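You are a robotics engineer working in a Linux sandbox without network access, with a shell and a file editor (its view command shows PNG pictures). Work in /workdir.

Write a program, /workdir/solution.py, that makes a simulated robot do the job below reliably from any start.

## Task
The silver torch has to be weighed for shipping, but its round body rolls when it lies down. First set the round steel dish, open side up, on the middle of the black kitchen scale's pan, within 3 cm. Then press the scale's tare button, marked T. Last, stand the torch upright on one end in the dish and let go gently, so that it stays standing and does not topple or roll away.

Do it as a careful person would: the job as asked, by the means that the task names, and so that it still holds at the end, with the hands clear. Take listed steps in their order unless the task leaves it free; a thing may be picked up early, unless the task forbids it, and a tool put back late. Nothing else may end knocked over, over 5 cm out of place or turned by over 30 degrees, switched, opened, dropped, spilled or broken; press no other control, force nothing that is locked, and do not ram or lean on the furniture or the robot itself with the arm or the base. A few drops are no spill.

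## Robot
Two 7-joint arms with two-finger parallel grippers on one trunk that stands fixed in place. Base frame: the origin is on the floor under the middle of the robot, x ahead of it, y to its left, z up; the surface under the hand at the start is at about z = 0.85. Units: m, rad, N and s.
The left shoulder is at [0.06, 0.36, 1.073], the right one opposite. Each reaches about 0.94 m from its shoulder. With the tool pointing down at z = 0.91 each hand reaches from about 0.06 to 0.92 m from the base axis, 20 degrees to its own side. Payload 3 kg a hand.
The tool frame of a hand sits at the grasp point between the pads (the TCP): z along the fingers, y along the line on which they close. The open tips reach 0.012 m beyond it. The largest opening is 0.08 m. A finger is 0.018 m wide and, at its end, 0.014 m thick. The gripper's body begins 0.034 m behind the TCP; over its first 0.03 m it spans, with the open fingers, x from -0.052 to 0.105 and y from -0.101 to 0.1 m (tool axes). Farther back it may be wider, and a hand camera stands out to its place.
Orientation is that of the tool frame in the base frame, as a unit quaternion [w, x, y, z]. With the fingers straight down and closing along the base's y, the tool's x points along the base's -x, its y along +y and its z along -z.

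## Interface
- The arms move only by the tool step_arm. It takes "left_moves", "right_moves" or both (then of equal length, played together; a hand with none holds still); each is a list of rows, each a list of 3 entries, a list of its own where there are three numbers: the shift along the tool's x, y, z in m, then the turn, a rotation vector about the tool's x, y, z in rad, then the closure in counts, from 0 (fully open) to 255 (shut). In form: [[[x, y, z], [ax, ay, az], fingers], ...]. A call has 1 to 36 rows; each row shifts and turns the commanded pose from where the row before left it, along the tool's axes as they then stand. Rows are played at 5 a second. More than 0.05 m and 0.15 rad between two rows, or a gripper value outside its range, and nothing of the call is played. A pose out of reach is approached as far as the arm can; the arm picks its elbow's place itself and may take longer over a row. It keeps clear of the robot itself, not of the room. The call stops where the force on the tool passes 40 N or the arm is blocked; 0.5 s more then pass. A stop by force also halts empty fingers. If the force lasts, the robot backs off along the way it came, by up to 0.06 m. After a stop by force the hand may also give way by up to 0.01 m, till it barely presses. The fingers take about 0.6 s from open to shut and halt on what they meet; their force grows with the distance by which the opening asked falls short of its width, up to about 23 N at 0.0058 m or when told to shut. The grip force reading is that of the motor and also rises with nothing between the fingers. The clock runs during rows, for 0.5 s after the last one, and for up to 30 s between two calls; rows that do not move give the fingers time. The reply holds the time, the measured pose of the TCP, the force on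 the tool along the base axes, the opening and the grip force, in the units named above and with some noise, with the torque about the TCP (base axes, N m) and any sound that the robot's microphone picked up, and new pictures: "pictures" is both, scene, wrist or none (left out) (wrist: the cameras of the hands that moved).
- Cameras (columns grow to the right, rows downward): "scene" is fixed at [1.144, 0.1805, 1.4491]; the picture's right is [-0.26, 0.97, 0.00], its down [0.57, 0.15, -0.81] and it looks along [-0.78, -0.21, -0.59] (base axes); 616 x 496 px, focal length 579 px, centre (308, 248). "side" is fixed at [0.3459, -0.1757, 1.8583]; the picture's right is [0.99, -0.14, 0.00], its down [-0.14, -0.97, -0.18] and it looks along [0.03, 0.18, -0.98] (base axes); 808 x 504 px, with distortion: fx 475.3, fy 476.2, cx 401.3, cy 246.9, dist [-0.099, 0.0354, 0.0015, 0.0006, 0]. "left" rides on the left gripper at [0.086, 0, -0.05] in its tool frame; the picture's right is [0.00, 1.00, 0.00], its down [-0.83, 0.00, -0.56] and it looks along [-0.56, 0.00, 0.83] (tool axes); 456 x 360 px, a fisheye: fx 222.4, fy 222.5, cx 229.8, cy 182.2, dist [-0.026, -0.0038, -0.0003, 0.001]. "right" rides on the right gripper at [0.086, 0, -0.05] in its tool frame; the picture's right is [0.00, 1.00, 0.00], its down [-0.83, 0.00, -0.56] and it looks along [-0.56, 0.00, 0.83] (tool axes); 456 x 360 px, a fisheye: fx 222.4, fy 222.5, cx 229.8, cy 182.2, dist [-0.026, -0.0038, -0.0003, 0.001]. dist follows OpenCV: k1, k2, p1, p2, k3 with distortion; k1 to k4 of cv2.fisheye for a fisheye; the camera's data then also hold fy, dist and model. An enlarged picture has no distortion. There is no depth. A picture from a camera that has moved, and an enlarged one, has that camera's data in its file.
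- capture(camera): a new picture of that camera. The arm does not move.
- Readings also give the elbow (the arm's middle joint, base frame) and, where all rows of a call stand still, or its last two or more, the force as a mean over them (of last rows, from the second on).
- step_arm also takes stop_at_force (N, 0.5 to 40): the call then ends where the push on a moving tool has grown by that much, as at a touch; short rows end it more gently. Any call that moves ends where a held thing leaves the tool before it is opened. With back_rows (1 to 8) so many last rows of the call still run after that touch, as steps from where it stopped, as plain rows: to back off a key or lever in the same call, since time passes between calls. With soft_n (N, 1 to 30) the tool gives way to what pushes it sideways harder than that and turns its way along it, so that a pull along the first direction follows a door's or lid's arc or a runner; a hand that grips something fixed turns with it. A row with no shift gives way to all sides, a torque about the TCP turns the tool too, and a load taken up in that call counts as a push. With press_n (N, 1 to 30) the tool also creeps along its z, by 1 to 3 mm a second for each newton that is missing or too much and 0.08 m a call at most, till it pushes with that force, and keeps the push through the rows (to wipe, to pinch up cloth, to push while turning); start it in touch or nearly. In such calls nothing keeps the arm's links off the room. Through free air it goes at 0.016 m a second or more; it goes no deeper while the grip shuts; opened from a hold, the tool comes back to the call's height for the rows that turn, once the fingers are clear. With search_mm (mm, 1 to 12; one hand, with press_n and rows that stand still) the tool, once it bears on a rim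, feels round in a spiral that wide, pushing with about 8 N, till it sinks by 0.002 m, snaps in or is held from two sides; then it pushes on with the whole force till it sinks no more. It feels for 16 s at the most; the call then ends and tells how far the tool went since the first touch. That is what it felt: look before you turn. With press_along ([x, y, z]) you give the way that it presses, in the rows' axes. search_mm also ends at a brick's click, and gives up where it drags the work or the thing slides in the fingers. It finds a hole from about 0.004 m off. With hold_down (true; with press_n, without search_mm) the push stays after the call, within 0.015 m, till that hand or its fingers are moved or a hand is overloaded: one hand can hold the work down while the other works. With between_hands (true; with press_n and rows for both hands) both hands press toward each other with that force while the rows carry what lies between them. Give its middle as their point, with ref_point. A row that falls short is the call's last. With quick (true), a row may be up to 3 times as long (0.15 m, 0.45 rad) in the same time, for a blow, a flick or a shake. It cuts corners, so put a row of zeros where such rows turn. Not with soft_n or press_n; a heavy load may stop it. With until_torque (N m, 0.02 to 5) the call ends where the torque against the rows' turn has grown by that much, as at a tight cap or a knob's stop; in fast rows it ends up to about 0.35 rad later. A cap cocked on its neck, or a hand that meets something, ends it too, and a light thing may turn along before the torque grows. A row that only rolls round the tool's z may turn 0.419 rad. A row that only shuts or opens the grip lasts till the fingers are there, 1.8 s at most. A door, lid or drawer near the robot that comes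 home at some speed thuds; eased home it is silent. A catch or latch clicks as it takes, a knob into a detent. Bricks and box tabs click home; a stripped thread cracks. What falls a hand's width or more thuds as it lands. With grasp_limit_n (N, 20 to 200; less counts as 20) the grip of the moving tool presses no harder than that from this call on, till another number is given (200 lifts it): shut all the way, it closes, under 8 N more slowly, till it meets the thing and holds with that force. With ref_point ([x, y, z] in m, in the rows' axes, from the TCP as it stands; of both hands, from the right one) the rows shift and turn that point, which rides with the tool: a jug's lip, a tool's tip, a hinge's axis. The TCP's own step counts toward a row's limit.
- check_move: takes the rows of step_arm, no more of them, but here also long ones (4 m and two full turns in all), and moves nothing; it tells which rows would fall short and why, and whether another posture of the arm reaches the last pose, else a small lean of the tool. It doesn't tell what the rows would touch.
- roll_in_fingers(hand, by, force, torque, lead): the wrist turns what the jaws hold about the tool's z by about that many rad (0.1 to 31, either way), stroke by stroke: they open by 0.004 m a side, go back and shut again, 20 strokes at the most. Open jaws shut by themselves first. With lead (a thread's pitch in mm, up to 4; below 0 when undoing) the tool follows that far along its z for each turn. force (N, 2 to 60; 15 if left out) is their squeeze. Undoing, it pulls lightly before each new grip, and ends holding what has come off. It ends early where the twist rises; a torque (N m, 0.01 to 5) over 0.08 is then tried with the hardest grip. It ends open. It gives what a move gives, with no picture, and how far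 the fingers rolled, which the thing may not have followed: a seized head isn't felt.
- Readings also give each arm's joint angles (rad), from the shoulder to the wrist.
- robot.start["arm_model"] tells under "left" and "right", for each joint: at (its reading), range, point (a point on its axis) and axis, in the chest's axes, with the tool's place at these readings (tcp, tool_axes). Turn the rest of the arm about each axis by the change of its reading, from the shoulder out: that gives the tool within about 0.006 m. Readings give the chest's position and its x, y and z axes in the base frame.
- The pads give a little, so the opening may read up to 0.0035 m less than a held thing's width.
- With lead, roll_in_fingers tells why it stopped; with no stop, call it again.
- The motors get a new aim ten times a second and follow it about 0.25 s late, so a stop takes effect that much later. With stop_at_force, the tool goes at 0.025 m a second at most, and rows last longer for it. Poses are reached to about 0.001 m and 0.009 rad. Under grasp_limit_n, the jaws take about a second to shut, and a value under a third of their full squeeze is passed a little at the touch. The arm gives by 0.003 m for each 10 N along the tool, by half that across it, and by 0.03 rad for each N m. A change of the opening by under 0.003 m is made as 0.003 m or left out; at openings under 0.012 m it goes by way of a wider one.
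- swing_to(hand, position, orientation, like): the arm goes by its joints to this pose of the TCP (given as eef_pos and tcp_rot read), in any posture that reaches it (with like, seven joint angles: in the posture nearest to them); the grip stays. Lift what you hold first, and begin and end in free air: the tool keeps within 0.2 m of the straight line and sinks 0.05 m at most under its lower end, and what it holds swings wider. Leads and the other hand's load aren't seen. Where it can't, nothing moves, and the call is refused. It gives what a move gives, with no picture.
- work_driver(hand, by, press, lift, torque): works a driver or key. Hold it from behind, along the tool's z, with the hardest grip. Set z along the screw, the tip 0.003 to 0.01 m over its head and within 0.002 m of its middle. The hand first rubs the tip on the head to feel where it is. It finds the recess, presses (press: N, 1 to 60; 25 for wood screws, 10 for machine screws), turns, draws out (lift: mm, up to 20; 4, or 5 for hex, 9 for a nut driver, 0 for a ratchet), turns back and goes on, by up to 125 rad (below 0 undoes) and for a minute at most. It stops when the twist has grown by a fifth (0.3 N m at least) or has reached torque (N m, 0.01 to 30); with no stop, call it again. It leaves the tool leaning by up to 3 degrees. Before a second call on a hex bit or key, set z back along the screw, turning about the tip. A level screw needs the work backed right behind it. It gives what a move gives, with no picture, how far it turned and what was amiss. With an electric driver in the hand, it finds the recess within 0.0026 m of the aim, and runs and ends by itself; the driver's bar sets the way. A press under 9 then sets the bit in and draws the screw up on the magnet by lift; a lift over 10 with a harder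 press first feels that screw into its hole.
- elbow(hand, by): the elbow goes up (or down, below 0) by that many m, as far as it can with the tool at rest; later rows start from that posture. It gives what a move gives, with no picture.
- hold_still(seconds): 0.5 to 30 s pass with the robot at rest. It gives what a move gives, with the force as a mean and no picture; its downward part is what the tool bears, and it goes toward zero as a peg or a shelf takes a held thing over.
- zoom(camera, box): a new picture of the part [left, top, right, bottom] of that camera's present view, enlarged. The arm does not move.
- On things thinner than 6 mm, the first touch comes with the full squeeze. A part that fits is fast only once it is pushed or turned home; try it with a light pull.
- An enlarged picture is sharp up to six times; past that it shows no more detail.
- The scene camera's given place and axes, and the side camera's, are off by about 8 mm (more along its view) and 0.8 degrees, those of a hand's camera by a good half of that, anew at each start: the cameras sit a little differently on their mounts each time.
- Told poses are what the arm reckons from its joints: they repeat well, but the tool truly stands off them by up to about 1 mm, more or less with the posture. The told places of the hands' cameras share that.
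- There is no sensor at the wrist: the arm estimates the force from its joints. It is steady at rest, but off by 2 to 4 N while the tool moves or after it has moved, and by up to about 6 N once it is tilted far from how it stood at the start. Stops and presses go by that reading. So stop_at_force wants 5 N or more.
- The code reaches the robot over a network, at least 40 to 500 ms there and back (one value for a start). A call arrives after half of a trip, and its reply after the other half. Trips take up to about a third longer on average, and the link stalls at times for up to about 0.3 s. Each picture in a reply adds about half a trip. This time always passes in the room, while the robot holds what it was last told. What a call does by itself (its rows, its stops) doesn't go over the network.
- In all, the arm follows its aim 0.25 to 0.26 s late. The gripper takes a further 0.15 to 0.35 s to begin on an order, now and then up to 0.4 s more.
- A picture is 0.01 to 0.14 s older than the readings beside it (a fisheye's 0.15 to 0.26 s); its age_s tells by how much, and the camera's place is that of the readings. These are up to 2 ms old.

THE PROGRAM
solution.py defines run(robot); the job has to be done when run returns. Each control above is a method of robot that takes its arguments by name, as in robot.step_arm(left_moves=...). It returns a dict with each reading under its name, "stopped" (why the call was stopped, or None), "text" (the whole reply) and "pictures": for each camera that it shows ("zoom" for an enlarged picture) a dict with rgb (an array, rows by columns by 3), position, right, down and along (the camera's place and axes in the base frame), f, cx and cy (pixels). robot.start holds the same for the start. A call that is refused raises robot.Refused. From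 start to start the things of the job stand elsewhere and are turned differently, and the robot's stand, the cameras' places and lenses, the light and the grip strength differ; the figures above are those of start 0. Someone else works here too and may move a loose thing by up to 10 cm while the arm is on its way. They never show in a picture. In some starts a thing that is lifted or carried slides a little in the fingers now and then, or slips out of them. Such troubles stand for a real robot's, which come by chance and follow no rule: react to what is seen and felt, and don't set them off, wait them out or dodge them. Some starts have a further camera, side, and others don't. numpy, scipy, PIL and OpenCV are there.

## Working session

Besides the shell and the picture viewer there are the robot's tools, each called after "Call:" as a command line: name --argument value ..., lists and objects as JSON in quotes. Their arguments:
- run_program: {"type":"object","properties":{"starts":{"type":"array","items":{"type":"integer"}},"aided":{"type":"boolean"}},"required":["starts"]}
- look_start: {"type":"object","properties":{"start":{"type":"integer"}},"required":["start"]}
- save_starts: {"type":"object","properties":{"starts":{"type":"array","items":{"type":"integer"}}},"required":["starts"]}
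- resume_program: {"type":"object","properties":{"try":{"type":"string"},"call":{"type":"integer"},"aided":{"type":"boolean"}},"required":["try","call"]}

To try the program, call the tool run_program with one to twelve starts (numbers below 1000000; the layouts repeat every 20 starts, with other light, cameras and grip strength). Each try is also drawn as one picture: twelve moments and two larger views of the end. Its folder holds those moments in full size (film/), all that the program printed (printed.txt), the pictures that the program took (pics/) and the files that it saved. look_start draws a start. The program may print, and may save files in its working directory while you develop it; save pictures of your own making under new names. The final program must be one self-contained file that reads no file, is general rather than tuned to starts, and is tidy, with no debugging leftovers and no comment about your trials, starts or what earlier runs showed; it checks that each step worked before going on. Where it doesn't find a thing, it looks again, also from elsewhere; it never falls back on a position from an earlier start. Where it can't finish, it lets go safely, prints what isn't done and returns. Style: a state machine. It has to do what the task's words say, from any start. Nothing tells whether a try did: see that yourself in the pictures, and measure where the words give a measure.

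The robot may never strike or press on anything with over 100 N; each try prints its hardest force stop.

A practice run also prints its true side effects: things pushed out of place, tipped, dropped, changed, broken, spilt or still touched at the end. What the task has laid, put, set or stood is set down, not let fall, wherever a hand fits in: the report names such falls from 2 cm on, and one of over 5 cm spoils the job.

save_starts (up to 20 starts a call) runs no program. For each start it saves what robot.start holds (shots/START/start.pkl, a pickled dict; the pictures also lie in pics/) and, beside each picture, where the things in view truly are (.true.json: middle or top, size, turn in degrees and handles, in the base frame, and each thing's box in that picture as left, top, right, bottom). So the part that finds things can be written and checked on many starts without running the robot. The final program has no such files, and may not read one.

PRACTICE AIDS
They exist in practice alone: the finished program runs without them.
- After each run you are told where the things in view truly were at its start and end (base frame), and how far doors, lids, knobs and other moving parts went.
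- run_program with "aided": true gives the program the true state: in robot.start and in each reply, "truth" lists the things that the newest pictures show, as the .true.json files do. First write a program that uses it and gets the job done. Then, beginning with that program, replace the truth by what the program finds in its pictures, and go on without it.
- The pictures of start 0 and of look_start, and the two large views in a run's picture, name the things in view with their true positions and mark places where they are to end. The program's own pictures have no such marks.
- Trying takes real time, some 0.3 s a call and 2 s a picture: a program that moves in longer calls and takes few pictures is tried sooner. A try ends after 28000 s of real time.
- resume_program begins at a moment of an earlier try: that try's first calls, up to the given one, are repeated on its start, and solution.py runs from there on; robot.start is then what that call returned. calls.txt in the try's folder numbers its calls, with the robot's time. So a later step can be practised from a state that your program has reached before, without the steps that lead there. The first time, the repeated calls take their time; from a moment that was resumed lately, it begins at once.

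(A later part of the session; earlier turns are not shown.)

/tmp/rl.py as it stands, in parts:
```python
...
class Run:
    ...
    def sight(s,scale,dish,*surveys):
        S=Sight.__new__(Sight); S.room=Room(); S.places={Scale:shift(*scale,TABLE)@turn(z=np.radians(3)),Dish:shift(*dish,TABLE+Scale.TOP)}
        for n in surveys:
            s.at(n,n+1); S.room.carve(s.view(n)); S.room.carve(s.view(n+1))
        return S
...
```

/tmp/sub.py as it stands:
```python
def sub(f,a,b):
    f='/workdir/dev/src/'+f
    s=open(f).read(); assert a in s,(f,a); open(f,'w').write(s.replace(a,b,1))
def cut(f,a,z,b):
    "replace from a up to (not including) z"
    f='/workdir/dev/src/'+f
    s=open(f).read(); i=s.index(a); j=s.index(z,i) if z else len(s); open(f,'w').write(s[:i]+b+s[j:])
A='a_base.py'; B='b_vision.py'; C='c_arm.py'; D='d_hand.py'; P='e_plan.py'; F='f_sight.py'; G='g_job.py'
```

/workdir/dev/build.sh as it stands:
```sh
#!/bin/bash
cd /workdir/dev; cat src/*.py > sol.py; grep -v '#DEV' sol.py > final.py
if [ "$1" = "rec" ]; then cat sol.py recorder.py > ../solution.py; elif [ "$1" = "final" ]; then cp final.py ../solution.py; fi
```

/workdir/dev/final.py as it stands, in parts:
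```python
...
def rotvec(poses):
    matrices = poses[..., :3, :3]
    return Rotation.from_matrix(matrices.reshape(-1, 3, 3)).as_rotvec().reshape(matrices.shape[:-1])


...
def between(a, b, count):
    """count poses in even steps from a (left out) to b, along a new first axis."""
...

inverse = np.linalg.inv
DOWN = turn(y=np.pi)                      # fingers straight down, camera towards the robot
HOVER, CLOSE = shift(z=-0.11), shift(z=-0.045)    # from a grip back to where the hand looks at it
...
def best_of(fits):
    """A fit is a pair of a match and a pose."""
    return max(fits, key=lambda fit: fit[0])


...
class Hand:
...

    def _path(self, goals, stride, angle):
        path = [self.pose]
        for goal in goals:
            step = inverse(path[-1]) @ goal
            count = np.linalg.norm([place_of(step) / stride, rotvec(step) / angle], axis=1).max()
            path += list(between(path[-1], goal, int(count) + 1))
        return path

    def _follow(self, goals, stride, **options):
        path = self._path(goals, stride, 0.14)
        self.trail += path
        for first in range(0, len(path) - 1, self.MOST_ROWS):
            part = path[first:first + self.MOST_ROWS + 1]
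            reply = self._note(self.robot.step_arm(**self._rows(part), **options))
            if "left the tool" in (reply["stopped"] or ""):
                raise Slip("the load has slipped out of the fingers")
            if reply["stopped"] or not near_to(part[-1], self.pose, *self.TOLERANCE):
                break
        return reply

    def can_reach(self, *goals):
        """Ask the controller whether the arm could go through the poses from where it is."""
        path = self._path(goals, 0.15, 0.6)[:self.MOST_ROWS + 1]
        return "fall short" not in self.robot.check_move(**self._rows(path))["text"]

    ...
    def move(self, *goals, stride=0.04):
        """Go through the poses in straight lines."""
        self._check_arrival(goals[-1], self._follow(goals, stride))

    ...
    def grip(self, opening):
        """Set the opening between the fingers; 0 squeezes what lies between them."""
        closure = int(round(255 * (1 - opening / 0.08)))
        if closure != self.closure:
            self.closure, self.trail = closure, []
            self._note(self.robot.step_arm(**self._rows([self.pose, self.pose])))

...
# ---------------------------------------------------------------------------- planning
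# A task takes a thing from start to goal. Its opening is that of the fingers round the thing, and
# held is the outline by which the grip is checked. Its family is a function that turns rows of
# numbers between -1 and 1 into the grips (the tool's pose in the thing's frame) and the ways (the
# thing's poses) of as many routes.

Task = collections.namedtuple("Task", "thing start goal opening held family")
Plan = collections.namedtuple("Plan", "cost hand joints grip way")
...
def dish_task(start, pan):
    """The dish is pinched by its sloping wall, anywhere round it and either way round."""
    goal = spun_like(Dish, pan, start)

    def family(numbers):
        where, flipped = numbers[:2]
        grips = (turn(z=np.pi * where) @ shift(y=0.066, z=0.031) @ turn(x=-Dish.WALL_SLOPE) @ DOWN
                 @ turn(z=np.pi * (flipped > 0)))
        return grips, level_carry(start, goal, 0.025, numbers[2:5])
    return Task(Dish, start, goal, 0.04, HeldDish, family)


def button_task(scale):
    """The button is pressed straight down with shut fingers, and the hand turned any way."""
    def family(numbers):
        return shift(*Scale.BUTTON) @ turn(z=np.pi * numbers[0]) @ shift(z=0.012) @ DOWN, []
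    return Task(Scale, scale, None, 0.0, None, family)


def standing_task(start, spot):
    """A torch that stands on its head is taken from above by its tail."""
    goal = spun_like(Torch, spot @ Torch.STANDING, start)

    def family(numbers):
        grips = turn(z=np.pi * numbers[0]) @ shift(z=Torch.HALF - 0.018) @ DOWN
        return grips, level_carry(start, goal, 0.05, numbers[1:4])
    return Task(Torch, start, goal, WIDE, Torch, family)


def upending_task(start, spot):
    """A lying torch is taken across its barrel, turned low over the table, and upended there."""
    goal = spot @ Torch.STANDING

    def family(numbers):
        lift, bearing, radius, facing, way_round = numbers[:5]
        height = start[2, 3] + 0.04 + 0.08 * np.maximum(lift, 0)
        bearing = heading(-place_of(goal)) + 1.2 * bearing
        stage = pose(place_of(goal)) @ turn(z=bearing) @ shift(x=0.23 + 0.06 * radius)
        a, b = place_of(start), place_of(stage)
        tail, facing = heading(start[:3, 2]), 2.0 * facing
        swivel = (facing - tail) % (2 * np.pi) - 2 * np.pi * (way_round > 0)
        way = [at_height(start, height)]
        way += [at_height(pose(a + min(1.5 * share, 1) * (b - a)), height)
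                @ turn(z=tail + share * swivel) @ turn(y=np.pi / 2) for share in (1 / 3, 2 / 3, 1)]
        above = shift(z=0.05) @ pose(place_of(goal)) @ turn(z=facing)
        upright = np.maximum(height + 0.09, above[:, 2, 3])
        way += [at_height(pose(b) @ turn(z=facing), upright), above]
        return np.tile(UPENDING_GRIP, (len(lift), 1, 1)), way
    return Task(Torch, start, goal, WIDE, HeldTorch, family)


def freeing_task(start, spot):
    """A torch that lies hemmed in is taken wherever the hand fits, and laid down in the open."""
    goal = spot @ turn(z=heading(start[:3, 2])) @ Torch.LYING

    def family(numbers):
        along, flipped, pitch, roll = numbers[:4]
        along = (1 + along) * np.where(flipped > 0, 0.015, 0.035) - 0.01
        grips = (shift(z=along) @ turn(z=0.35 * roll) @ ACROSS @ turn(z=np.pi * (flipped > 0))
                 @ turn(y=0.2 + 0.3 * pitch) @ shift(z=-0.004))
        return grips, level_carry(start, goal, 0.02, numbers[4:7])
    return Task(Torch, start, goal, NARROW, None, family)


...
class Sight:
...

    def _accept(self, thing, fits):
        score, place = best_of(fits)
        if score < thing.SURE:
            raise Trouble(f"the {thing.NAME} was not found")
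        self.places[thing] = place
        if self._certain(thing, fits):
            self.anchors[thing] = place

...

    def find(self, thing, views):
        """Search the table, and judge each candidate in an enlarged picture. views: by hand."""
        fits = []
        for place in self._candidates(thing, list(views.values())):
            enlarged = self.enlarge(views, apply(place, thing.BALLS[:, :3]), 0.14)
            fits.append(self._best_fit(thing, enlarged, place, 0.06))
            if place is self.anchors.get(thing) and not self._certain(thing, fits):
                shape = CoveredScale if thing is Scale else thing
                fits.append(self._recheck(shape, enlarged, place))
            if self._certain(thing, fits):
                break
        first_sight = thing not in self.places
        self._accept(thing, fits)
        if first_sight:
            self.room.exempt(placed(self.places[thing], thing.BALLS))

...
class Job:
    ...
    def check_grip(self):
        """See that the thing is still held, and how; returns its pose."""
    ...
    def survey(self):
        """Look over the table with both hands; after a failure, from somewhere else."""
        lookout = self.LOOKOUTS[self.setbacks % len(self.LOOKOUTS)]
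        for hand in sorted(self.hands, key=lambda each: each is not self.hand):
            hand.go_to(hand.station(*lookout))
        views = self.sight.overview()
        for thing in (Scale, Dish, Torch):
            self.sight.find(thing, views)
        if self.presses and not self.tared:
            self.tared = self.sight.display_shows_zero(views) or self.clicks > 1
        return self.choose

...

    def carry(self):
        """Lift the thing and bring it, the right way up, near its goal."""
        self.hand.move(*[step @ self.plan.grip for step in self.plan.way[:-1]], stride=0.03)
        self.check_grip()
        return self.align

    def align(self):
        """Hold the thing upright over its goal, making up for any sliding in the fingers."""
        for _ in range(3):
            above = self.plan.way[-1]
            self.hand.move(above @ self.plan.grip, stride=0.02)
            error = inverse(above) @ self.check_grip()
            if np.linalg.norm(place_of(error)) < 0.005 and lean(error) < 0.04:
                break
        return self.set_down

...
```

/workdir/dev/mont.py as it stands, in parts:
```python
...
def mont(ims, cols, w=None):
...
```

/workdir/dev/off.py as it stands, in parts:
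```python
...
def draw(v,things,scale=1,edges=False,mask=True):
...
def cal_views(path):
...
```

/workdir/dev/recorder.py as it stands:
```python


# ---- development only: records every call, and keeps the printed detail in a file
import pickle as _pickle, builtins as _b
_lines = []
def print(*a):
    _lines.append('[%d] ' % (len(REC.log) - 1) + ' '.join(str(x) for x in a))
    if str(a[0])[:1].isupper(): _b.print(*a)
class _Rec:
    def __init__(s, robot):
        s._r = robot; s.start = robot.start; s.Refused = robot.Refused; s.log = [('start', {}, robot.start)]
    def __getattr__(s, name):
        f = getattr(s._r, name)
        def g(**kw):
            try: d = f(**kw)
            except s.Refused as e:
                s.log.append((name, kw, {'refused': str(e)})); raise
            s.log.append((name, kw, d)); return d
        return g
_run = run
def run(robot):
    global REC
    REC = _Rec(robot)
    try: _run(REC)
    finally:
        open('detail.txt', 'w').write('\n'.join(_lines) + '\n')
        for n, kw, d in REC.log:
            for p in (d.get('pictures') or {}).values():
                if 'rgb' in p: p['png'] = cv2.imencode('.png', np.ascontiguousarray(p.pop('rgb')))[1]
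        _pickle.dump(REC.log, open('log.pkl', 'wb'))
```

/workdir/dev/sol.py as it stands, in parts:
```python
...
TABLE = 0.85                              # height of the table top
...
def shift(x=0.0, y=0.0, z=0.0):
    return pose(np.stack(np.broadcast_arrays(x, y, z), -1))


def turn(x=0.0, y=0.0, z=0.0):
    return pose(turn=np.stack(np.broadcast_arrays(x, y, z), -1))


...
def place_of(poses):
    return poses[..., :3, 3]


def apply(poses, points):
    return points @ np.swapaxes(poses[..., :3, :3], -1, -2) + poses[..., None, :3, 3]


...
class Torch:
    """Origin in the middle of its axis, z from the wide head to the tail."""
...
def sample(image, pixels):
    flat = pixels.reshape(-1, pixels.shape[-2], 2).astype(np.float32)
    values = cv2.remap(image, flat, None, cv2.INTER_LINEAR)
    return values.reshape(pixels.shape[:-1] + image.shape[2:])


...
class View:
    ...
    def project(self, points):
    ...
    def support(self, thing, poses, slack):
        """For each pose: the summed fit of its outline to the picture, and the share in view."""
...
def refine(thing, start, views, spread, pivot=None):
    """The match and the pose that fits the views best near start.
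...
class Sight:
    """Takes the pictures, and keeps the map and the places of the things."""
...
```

View /tmp/x.png

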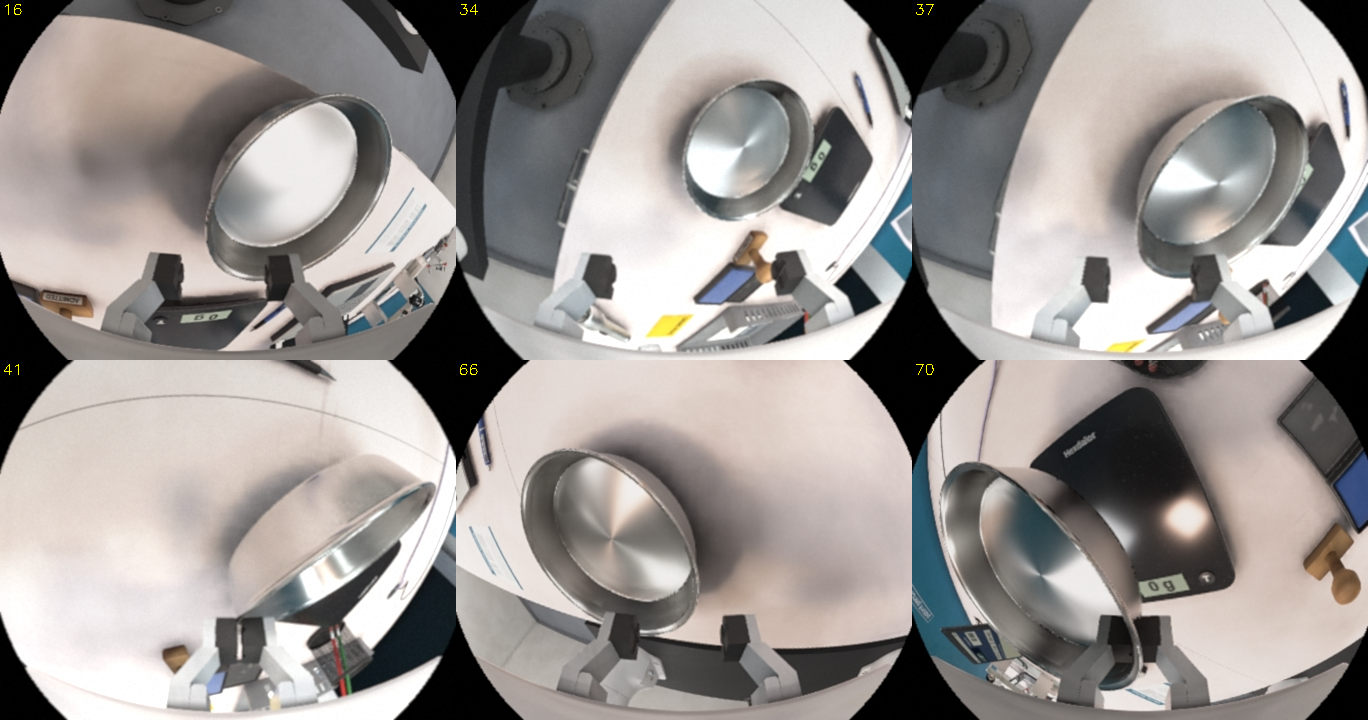

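```bash
cd /workdir; f(){ grep -v " loose" $1 | sed 's/np.float64//g; s/array//g' | grep -v -- "-- \(choose\|approach\|close_in\|align\|recover\)" | cut -c1-100; }; f runs/024_start3607/detail.txt | grep "torch\|survey" | grep -v "fit torch 0.[0-2]" | head -40; echo; f runs/024_start3101/detail.txt | grep -B8 -A9 Setback | grep -v "scale\|plan"; echo;  f runs/024_start3303/detail.txt | grep "fit" | awk '{print $1,$3,$4}' | tr '\n' ';'
```

```text
[0] -- survey
[9] fit torch 0.39 [ 0.341 -0.074  0.869] 1.61
[12] fit torch 0.3 [ 0.787 -0.361  0.869] 1.61
[14] fit torch 0.31 [0.356 0.438 0.869] 1.61
[14] Setback in survey: the torch was not found
[14] -- survey
[22] fit torch 0.36 [ 0.339 -0.069  0.869] 1.61
[23] fit torch 0.3 [0.398 0.54  0.869] 1.61
[27] fit torch 0.35 [ 0.762 -0.356  0.869] 1.61
[27] Setback in survey: the torch was not found
[27] -- survey
[35] fit torch 0.52 [ 0.341 -0.071  0.869] 1.61
[52] -- survey
[63] fit torch 0.38 [ 0.341 -0.074  0.869] 1.61
[63] recheck torch 0.38 [-0.    -0.003  0.   ]
[64] fit torch 0.39 [ 0.341 -0.074  0.869] 1.61
[64] recheck torch 0.39 [-0.001 -0.002  0.   ]
[65] fit torch 0.36 [ 0.341 -0.073  0.869] 1.61
[67] fit torch 0.34 [ 0.341 -0.074  0.869] 1.61
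[68] fit torch 0.3 [ 0.787 -0.361  0.869] 1.61
[71] fit torch 0.3 [ 0.767 -0.36   0.869] 1.61
[82] -- survey
[93] fit torch 0.36 [ 0.341 -0.077  0.869] 1.61
[93] recheck torch 0.36 [-0.    -0.005  0.   ]
[94] fit torch 0.38 [ 0.341 -0.077  0.869] 1.61
[95] fit torch 0.34 [ 0.342 -0.077  0.869] 1.61
[97] fit torch 0.35 [ 0.342 -0.077  0.869] 1.61
[108] fit torch 0.47 [ 0.341 -0.072  0.869] 1.61
[108] recheck torch 0.46 [-0.001  0.004  0.   ]
[111] fit torch 0.45 [ 0.341 -0.071  0.869] 1.61
[111] recheck torch 0.45 [-0.     0.001  0.   ]
[120] -- survey
[131] recheck torch 0.0 [-0.004 -0.022  0.   ]
[134] fit torch 0.65 [0.626 0.123 0.964] 0.0
[134] Done: the dish is on the pan, the scale is tared and the torch stands in the dish.

[10] fit torch 0.23 [0.47  0.585 0.869] 1.61
[11] fit torch 0.61 [ 0.408 -0.246  0.869] 1.61
[16] fit dish 0.66 [0.406 0.065 0.85 ] 0.0
[16] recheck dish 0.66 [0.001 0.001 0.   ]
[19] fit dish 0.55 [0.403 0.066 0.85 ] 0.0
[19] recheck dish 0.53 [0.003 0.002 0.   ]
[19] -- take
[20] Setback in take: stopped in row 9 (left hand): the force on the tool changed by as much as was 
[20] -- survey
[30] fit dish 0.78 [0.47  0.043 0.85 ] 0.0
[31] fit torch 0.59 [ 0.409 -0.246  0.869] 1.61
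[36] fit dish 0.65 [0.471 0.042 0.85 ] 0.0
[36] recheck dish 0.65 [ 0. -0.  0.]
[39] fit dish 0.57 [0.47  0.042 0.85 ] 0.0
[39] recheck dish 0.53 [-0.  0.  0.]

[8] scale 0.77;[9] dish 0.8;[10] torch 0.51;[15] dish 0.65;[18] dish 0.72;[25] dish 0.66;[31] dish 0.65;[34] dish 0.75;[54] scale 0.66;[55] dish 0.8;[56] torch 0.58;[61] scale 0.69;[64] scale 0.55;[75] scale 0.65;[76] dish 0.8;[77] torch 0.56;[83] torch 0.53;[86] torch 0.6;[101] scale 0.65;[102] dish 0.81;[103] torch 0.54;[108] torch 0.57;[111] torch 0.52;[129] scale 0.66;[130] dish 0.7;[131] torch 0.6;
```

```bash
cd /tmp; cat > t9.py <<'E'
import sys; sys.path.insert(0,'/workdir/dev')
from off import *
ims=[]
for i,k,v,T in cal_views('/workdir/runs/024_start3607'):
    if i in (9,35,108):
        P=shift(0.342,-0.072,TABLE)@turn(z=np.radians(101))@Torch.LYING
        s,P=refine(Torch,P,[v],Sight.FLAT); f,sh=v.support(Torch,P[None],0.001); print(i,round(s,2),f[0].round(2),sh[0].round(1),sample(v.metal,v.project(apply(P,Torch.METAL))).round(1))
        c=v.project(place_of(P)).astype(int); h=int(0.11*v.camera['f']/np.linalg.norm(place_of(P)-v.eye))
        for im in (v.rgb[:,:,::-1],draw(v,[(Torch,P)],1,edges=True)):
            im=np.pad(im,((300,300),(300,300),(0,0))); ims.append(cv2.resize(im[300+c[1]-h:300+c[1]+h,300+c[0]-h:300+c[0]+h],(380,380),interpolation=cv2.INTER_CUBIC))
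cv2.imwrite('/tmp/x.png',mont(ims[::2]+ims[1::2],3))
E
python t9.py
```

```text
9 0.39 [0.72 0.53 0.52 0.63 0.09 0.3  0.29] [1. 1. 1. 1. 1. 1. 1.] [1. 1. 1. 1. 1. 0. 1. 1. 1. 1. 1. 1. 1.]
35 0.53 [0.84 0.68 0.8  0.81 0.2  0.4  0.32] [1. 1. 1. 1. 1. 1. 1.] [0.  1.  1.  1.  1.  0.  1.  1.  1.  1.  0.4 1.  1. ]
108 0.48 [0.52 0.4  0.55 0.41 0.47 0.35 0.72] [1. 1. 1. 1. 1. 1. 1.] [1. 1. 0. 1. 1. 1. 1. 1. 1. 1. 1. 1. 1.]
```

View /tmp/x.png

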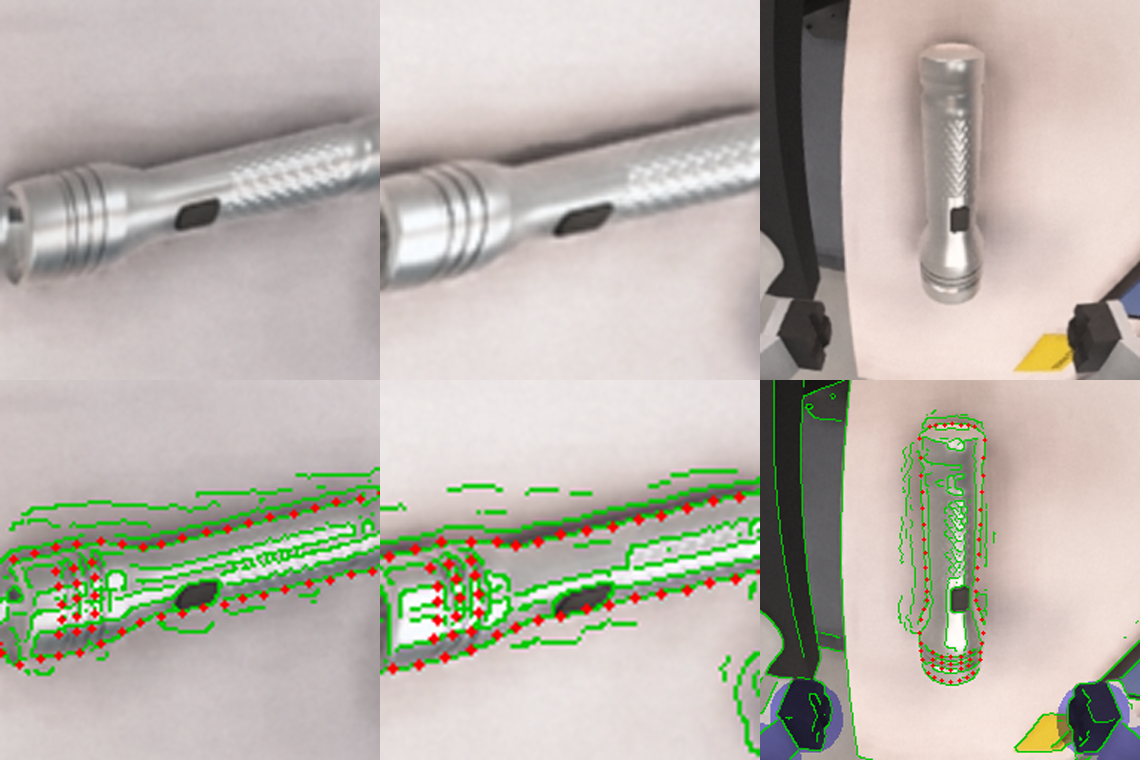

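```bash
cd /tmp; cat > e5.py <<'E'
from sub import *
sub(A,'''inverse = np.linalg.inv
''','''def divided(start, goals, stride, angle):
    """The path from start through the goals, in steps of no more than a length and an angle."""
    path = [start]
    for goal in goals:
        step = inverse(path[-1]) @ goal
        count = np.linalg.norm([place_of(step) / stride, rotvec(step) / angle], axis=1).max()
        path += list(between(path[-1], goal, int(count) + 1))
    return path


inverse = np.linalg.inv
''')
cut(D,'    def _path(','    def _follow','')
sub(D,'self._path(goals, stride, 0.14)','divided(self.pose, goals, stride, 0.14)')
sub(D,'self._path(goals, 0.15, 0.6)','divided(self.pose, goals, 0.15, 0.6)')
cut(G,'    def carry(self)','    def align','''    def carry(self):
        """Lift the thing and bring it, the right way up, over its goal.

        The grip is checked after each short leg, as a load that hangs down would sweep the table.
        """
        for step in divided(self.places[self.task.thing], self.plan.way, self.task.leg, 0.8)[1:]:
            self.hand.move(step @ self.plan.grip, stride=0.03)
            self.check_grip()
        return self.align

''')
sub(P,'''# A task takes a thing from start to goal. Its opening is that of the fingers round the thing, and
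# held is the outline by which the grip is checked. Its family is a function that turns rows of
# numbers between -1 and 1 into the grips (the tool's pose in the thing's frame) and the ways (the
# thing's poses) of as many routes.
''','''# A task takes a thing from start to goal. Its opening is that of the fingers round the thing, held
# is the outline by which the grip is checked, and leg is the longest way between two checks. Its
# family is a function that turns rows of numbers between -1 and 1 into the grips (the tool's pose
# in the thing's frame) and the ways (the thing's poses) of as many routes.
''')
sub(P,'"thing start goal opening held family"','"thing start goal opening held leg family"')
sub(P,'0.04, HeldDish, family','0.04, HeldDish, 0.04, family')
sub(P,'0.0, None, family','0.0, None, None, family')
sub(P,'WIDE, Torch, family','WIDE, Torch, 0.12, family')
sub(P,'WIDE, HeldTorch, family','WIDE, HeldTorch, 0.12, family')
sub(P,'NARROW, None, family','NARROW, None, 0.12, family')
sub(F,'''    def _accept(self, thing, fits):
        score, place = best_of(fits)
        if score < thing.SURE:''','''    def _accept(self, thing, fits, leeway=0.0):
        score, place = best_of(fits)
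        if score < thing.SURE - leeway:''')
sub(F,'def find(self, thing, views):','def find(self, thing, views, leeway=0.0):')
sub(F,'''        self._accept(thing, fits)
        if first_sight''','''        self._accept(thing, fits, leeway)
        if first_sight''')
sub(G,'''        """Look over the table with both hands; after a failure, from somewhere else."""
''','''        """Look over the table with both hands; after a failure, from somewhere else.

        Then a fainter match of the torch will do, too: it is checked from close by before the grip.
        """
''')
sub(G,'''        for thing in (Scale, Dish, Torch):
            self.sight.find(thing, views)
''','''        self.sight.find(Scale, views)
        self.sight.find(Dish, views)
        self.sight.find(Torch, views, leeway=0.02 * min(self.setbacks, 4))
''')
E
python e5.py; cd /workdir; dev/build.sh rec; awk 'length>100 {print FILENAME": "FNR": "$0}' dev/final.py
```

```text
(no output)
```

Call:
resume_program --try "024_start3506" --call 25

```text
start 3506: the program crashed; ended at 54 s after 0 calls; force stops 0; side effects: none; picture: runs/025_start3506/film.png
truly, at the start (base frame, m): steel parts dish middle [0.434, 0.144, 0.871], turned -105.0 degrees; kitchen scale pan top [0.728, 0.131, 0.868], turned -87.0 degrees; kitchen scale tare button middle [0.627, 0.071, 0.869], slid to -0.0 (shut 0.0, open 0.002); torch middle [0.48, -0.302, 0.872], turned 135.0 degrees; parts dish top [0.434, 0.144, 0.864], turned -105.0 degrees; lid middle [0.64, -0.46, 1.06], turned -70.0 degrees; ink pad middle [0.69, -0.14, 0.858], turned -94.0 degrees; rubber stamp middle [0.63, -0.04, 0.889], turned -82.0 degrees; index card middle [0.63, -0.32, 0.851], turned -85.0 degrees; water bottle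 middle [0.64, -0.46, 0.956], turned -70.0 degrees; pen middle [0.69, 0.27, 0.855], turned -10.0 degrees; demo flyer middle [0.485, 0.52, 0.85], its own corners [[0.4, 0.423, 0.85], [0.548, 0.408, 0.85], [0.57, 0.617, 0.85], [0.422, 0.632, 0.85]], 100% lying open; kitchen scale middle [0.71, 0.13, 0.859], turned -87.0 degrees; grey laptop right key middle [0.725, 0.423, 0.873], slid to -0.0 (shut 0.0, open 0.002); pencil middle [0.873, -0.117, 0.927], turned -90.0 degrees; grey laptop down key middle [0.725, 0.441, 0.873], slid to -0.0 (shut 0.0, open 0.002)
truly, at the end (base frame, m): steel parts dish middle [0.506, 0.086, 0.871], turned -107.0 degrees; kitchen scale pan top [0.728, 0.131, 0.868], turned -87.0 degrees; kitchen scale tare button middle [0.627, 0.071, 0.869], slid to -0.0 (shut 0.0, open 0.002); torch middle [0.48, -0.302, 0.872], turned 135.0 degrees; parts dish top [0.506, 0.086, 0.864], turned -107.0 degrees; lid middle [0.64, -0.46, 1.06], turned -70.0 degrees; rubber stamp middle [0.63, -0.04, 0.889], turned -82.0 degrees
truly, parts that move: kitchen scale tare button slides from 0 (shut) to 2 (open) mm: -0 at the start, -0 to -0 on the way, -0 at the end; grey laptop right key slides from 0 (shut) to 2 (open) mm: -0 at the start, -0 to -0 on the way, -0 at the end; grey laptop down key slides from 0 (shut) to 2 (open) mm: -0 at the start, -0 to -0 on the way, -0 at the end; right cupboard left door turns from 0 (shut) to 100 (open) degrees: 0 at the start, 0 to 0 on the way, 0 at the end; grey laptop end key slides from 0 (shut) to 2 (open) mm: -0 at the start, -0 to -0 on the way, -0 at the end
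Traceback (most recent call last):
  File "solution.py", line 1412, in run
    try: _run(REC)
         ~~~~^^^^^
  File "solution.py", line 1388, in run
    Job(robot).run()
    ~~~^^^^^^^
  File "solution.py", line 1144, in __init__
    self.sight = Sight(robot, self.hands)
                 ~~~~~^^^^^^^^^^^^^^^^^^^
  File "solution.py", line 989, in __init__
    self.room.carve(self._wide_view(hand, robot.start["pictures"][hand.side]))
                                          ~~~~~~~~~~~~~~~~~~~~~~~^^^^^^^^^^^
KeyError: 'left'
```

```bash
cd /workdir; ls; ls dev dev/src; wc -l dev/src/*; cat dev/build.sh; cat dev/src/g_job.py
```

```text
dev
pics
runs
shots
solution.py
start0
dev:
__pycache__
build.sh
cam.py
collect.py
final.py
kin.py
m1.png
m2.png
m3.png
mont.py
mounts.pkl
off.py
recorder.py
sol.py
src
stats.py
summ.py
xlib.py

dev/src:
a_base.py
b_vision.py
c_arm.py
d_hand.py
e_plan.py
f_sight.py
g_job.py
  320 dev/src/a_base.py
  299 dev/src/b_vision.py
   71 dev/src/c_arm.py
  125 dev/src/d_hand.py
  157 dev/src/e_plan.py
  158 dev/src/f_sight.py
  258 dev/src/g_job.py
 1388 total
#!/bin/bash
cd /workdir/dev; cat src/*.py > sol.py; grep -v '#DEV' sol.py > final.py
if [ "$1" = "rec" ]; then cat sol.py recorder.py > ../solution.py; elif [ "$1" = "final" ]; then cp final.py ../solution.py; fi


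# ---------------------------------------------------------------------------- the job

class Job:
    """The state machine. Each state is a method that returns the next state."""
    LOOKOUTS = ((0.40, 0.25, 1.17), (0.36, 0.18, 1.2), (0.36, 0.38, 1.16), (0.52, 0.17, 1.19),
                (0.64, 0.30, 1.2))
    MOST_ROUNDS, MOST_SETBACKS, HIGHEST_COST = 40, 20, 1000

    def __init__(self, robot):
        self.robot = robot
        self.hands = [Hand(robot, side) for side in ("left", "right")]
        self.sight = Sight(robot, self.hands)
        self.places = self.sight.places
        self.hand = self.hands[0]         # the hand at work
        self.task = self.plan = None
        self.blocked = False              # whether the last reach for a thing met something
        self.settled = set()              # the things that a hand has set down at their goals
        self.presses = self.clicks = 0    # of the tare button, since the dish was set down
        self.tared = False
        self.setbacks = 0                 # in the present step
        self.rounds = self.landings = 0

    def run(self):
        state = self.survey
        while state:
            print("--", state.__name__) #DEV
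            try:
                state = state()
            except (Trouble, self.robot.Refused) as trouble:
                print(f"Setback in {state.__name__}: {trouble}")
                self.setbacks += not isinstance(trouble, Slip)
                state = self.recover if self.setbacks < self.MOST_SETBACKS else self.give_up

    # ------------------------------------------------------------------------ what is done

    def pan(self):
        return self.places[Scale] @ shift(z=Scale.TOP)

    def dish_done(self):
        return (Dish in self.settled and lean(self.places[Dish]) < 0.15
                and distance(self.places[Dish], self.pan()) < (0.027 if self.tared else 0.018))

    def torch_done(self):
        play = Dish.FLOOR_RADIUS - Torch.HEAD
        return (Torch in self.settled and lean(self.places[Torch]) < Torch.UPRIGHT
                and distance(self.places[Torch], self.places[Dish]) < play)

    def torch_in_the_way(self):
        """Whether the torch rests in the dish or on the scale."""
        torch = self.places[Torch]
        foot = place_of(at_height(torch, TABLE))
        return (distance(torch, self.places[Dish]) < Dish.RIM
                or Scale.gap(self.places[Scale], foot[None])[0] < 0)

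    def holding(self):
        if self.task is None or self.task.goal is None or self.hand.closure < 255:
            return False
        least, most = self.task.thing.HELD_WIDTH
        return least < self.hand.width < most

    def check_grip(self):
        """See that the thing is still held, and how; returns its pose."""
        thing = self.task.thing
        if not self.holding():
            raise Slip(f"the {thing.NAME} has slipped out of the fingers")
        if self.task.held:
            grip = self.sight.grip_on(self.task.held, self.hand, self.plan.grip)
            self.plan = self.plan._replace(grip=grip)
        self.places[thing] = self.hand.pose @ inverse(self.plan.grip)
        return self.places[thing]

    def open_fingers(self):
        """Let the thing go, and note where that was."""
        self.sight.anchors[self.task.thing] = self.hand.pose @ inverse(self.plan.grip)
        self.hand.grip(self.task.opening)

    def torch_task(self, spot=None):
        """The next move of the torch: to stand it on a spot, or else to get it into the open."""
        torch, obstacles = self.places[Torch], Obstacles(self.sight.room, self.places, Torch)
        aside = obstacles.open_spot(torch)
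        if lean(torch) < Torch.UPRIGHT:
            return standing_task(torch, aside if spot is None else spot)
        gaps = obstacles.gaps(placed(torch @ UPENDING_GRIP, ArmModel.hand_balls(WIDE)))
        print("gap", gaps.min().round(4), place_of(aside).round(2)) #DEV
        if spot is None or self.blocked or gaps.min() < -0.005:
            return freeing_task(torch, aside)
        return upending_task(torch, spot)

    # ------------------------------------------------------------------------ states

    def survey(self):
        """Look over the table with both hands; after a failure, from somewhere else.

        Then a fainter match of the torch will do, too: it is checked from close by before the grip.
        """
        lookout = self.LOOKOUTS[self.setbacks % len(self.LOOKOUTS)]
        for hand in sorted(self.hands, key=lambda each: each is not self.hand):
            hand.go_to(hand.station(*lookout))
        views = self.sight.overview()
        self.sight.find(Scale, views)
        self.sight.find(Dish, views)
        self.sight.find(Torch, views, leeway=0.02 * min(self.setbacks, 4))
        if self.presses and not self.tared:
            self.tared = self.sight.display_shows_zero(views) or self.clicks > 1
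        return self.choose

    def choose(self):
        """Pick the first step that is not done yet."""
        dish = self.places[Dish]
        if self.dish_done() and self.tared and self.torch_done():
            return self.finish
        self.rounds += 1
        if self.rounds >= self.MOST_ROUNDS:
            return self.give_up
        if self.dish_done() and self.tared:
            self.task = self.torch_task(pose(place_of(dish)) @ shift(z=Dish.FLOOR))
        elif self.torch_in_the_way():
            self.task = self.torch_task()
        elif self.dish_done():
            self.task = button_task(self.places[Scale])
        else:
            self.task = dish_task(dish, self.pan())
        return self.approach

    def approach(self):
        """Plan the step for both hands, and bring the better one high over the thing."""
        thing, plans = self.task.thing, []
        for hand, other in (self.hands, self.hands[::-1]):
            obstacles = Obstacles(self.sight.room, self.places, thing, other.parked_balls())
            plans.append((best_plan(hand, self.task, obstacles, self.setbacks), other))
        self.plan, other = min(plans, key=lambda entry: entry[0].cost)
        print("plan", [round(p.cost, 1) for p, _ in plans], self.plan.joints.round(1), place_of(self.plan.grip).round(3), #DEV
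              [(*place_of(w).round(2).tolist(), round(np.degrees(heading(w[:3, 0] + w[:3, 2])))) for w in self.plan.way[-3:]]) #DEV
        if self.plan.cost > self.HIGHEST_COST:
            raise Trouble(f"neither hand has a clear way to the {thing.NAME}")
        self.hand = hand = self.plan.hand
        other.go_to(other.station(*Hand.PARKING))
        hand.withdraw()
        route = tool_route(self.task, self.plan.grip, self.plan.way)
        hand.swing(route[0], self.plan.joints)
        if not hand.can_reach(*route[1:]):
            raise Trouble(f"the planned way with the {thing.NAME} is out of reach")
        return self.close_in

    def close_in(self):
        """Come down in two stages, and see that the thing rests where the plan has it."""
        thing, hand = self.task.thing, self.hand
        stages = [(HOVER, 0.08, 0.12)] + 3 * [(CLOSE, self.task.opening, 0.04)]
        for stage, opening, radius in stages:
            before = self.places[thing]
            hand.grip(opening)
            hand.move(before @ self.plan.grip @ stage)
            self.sight.track(thing, hand, radius)
            if not near_to(self.task.start, self.places[thing], 0.02, 0.2):
                print(f"The {thing.NAME} is not where it was seen before.")
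                self.setbacks += stage is CLOSE
                return self.choose
            if stage is CLOSE and distance(before, self.places[thing]) < 0.007:
                break
        return self.press if thing is Scale else self.take

    def take(self):
        thing, hand = self.task.thing, self.hand
        self.blocked = True
        hand.ease_to(self.places[thing] @ self.plan.grip)
        self.blocked, self.landings = False, 0
        self.settled.discard(thing)
        if thing is Dish:
            self.tared, self.presses, self.clicks = False, 0, 0
        hand.grip(0)
        if not self.holding():
            raise Trouble(f"the fingers missed the {thing.NAME}")
        return self.carry

    def carry(self):
        """Lift the thing and bring it, the right way up, over its goal.

        The grip is checked after each short leg, as a load that hangs down would sweep the table.
        """
        for step in divided(self.places[self.task.thing], self.plan.way, self.task.leg, 0.8)[1:]:
            self.hand.move(step @ self.plan.grip, stride=0.03)
            self.check_grip()
        return self.align

    def align(self):
        """Hold the thing upright over its goal, making up for any sliding in the fingers."""
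        for _ in range(3):
            above = self.plan.way[-1]
            self.hand.move(above @ self.plan.grip, stride=0.02)
            error = inverse(above) @ self.check_grip()
            if np.linalg.norm(place_of(error)) < 0.005 and lean(error) < 0.04:
                break
        return self.set_down

    def set_down(self):
        """Lower the thing till it is felt, and seen, to stand on what is to bear it."""
        goal = self.task.goal
        self.hand.touch_down(self.plan.way[-1][2, 3] - goal[2, 3] + 0.014, 0.0015)
        place = self.check_grip()
        print("touch", round(place[2, 3] - goal[2, 3], 4), round(lean(place) - lean(goal), 3)) #DEV
        if abs(place[2, 3] - goal[2, 3]) < 0.01 and abs(lean(place) - lean(goal)) < 0.08:
            return self.release
        self.landings += 1
        if self.landings > 2:
            raise Trouble(f"the {self.task.thing.NAME} does not come to stand")
        self.hand.move(shift(z=0.03) @ self.hand.pose, stride=0.01)
        return self.align

    def release(self):
        self.open_fingers()
        self.settled.add(self.task.thing)
        self.setbacks = 0
        return self.survey

    def press(self):
        """Press the tare button with shut fingers.

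        The next survey reads the display; if it cannot be read, the click of a second press counts.
        """
        hand = self.hand
        hand.ease_to(shift(z=0.01) @ self.places[Scale] @ self.plan.grip)
        reply = hand.touch_down(0.02, 0.001, force=7)
        print("press", round(hand.pose[2, 3], 4), "click" in reply["text"]) #DEV
        self.presses, self.setbacks = self.presses + 1, 0
        self.clicks += "click" in reply["text"]
        return self.survey

    def recover(self):
        """Put back what is still held, free the fingers and look again."""
        self.let_go()
        return self.survey

    def let_go(self):
        hand = self.hand
        if self.holding() and hand.trail:
            hand.put_back()
        if self.task and self.task.goal is not None and hand.closure == 255:
            self.open_fingers()

    def finish(self):
        print("Done: the dish is on the pan, the scale is tared and the torch stands in the dish.")

    def give_up(self):
        try:
            self.let_go()
            self.hand.withdraw()
        except (Trouble, self.robot.Refused) as trouble:
            print(f"The hand could not be brought clear: {trouble}")
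        steps = (("dish on the pan", self.dish_done()), ("tare", self.tared),
                 ("torch standing in the dish", self.torch_done()))
        missing = [name for name, done in steps if not done]
        print("Not done:", ", ".join(missing) or "the last check that all still stands")


def run(robot):
    Job(robot).run()
```

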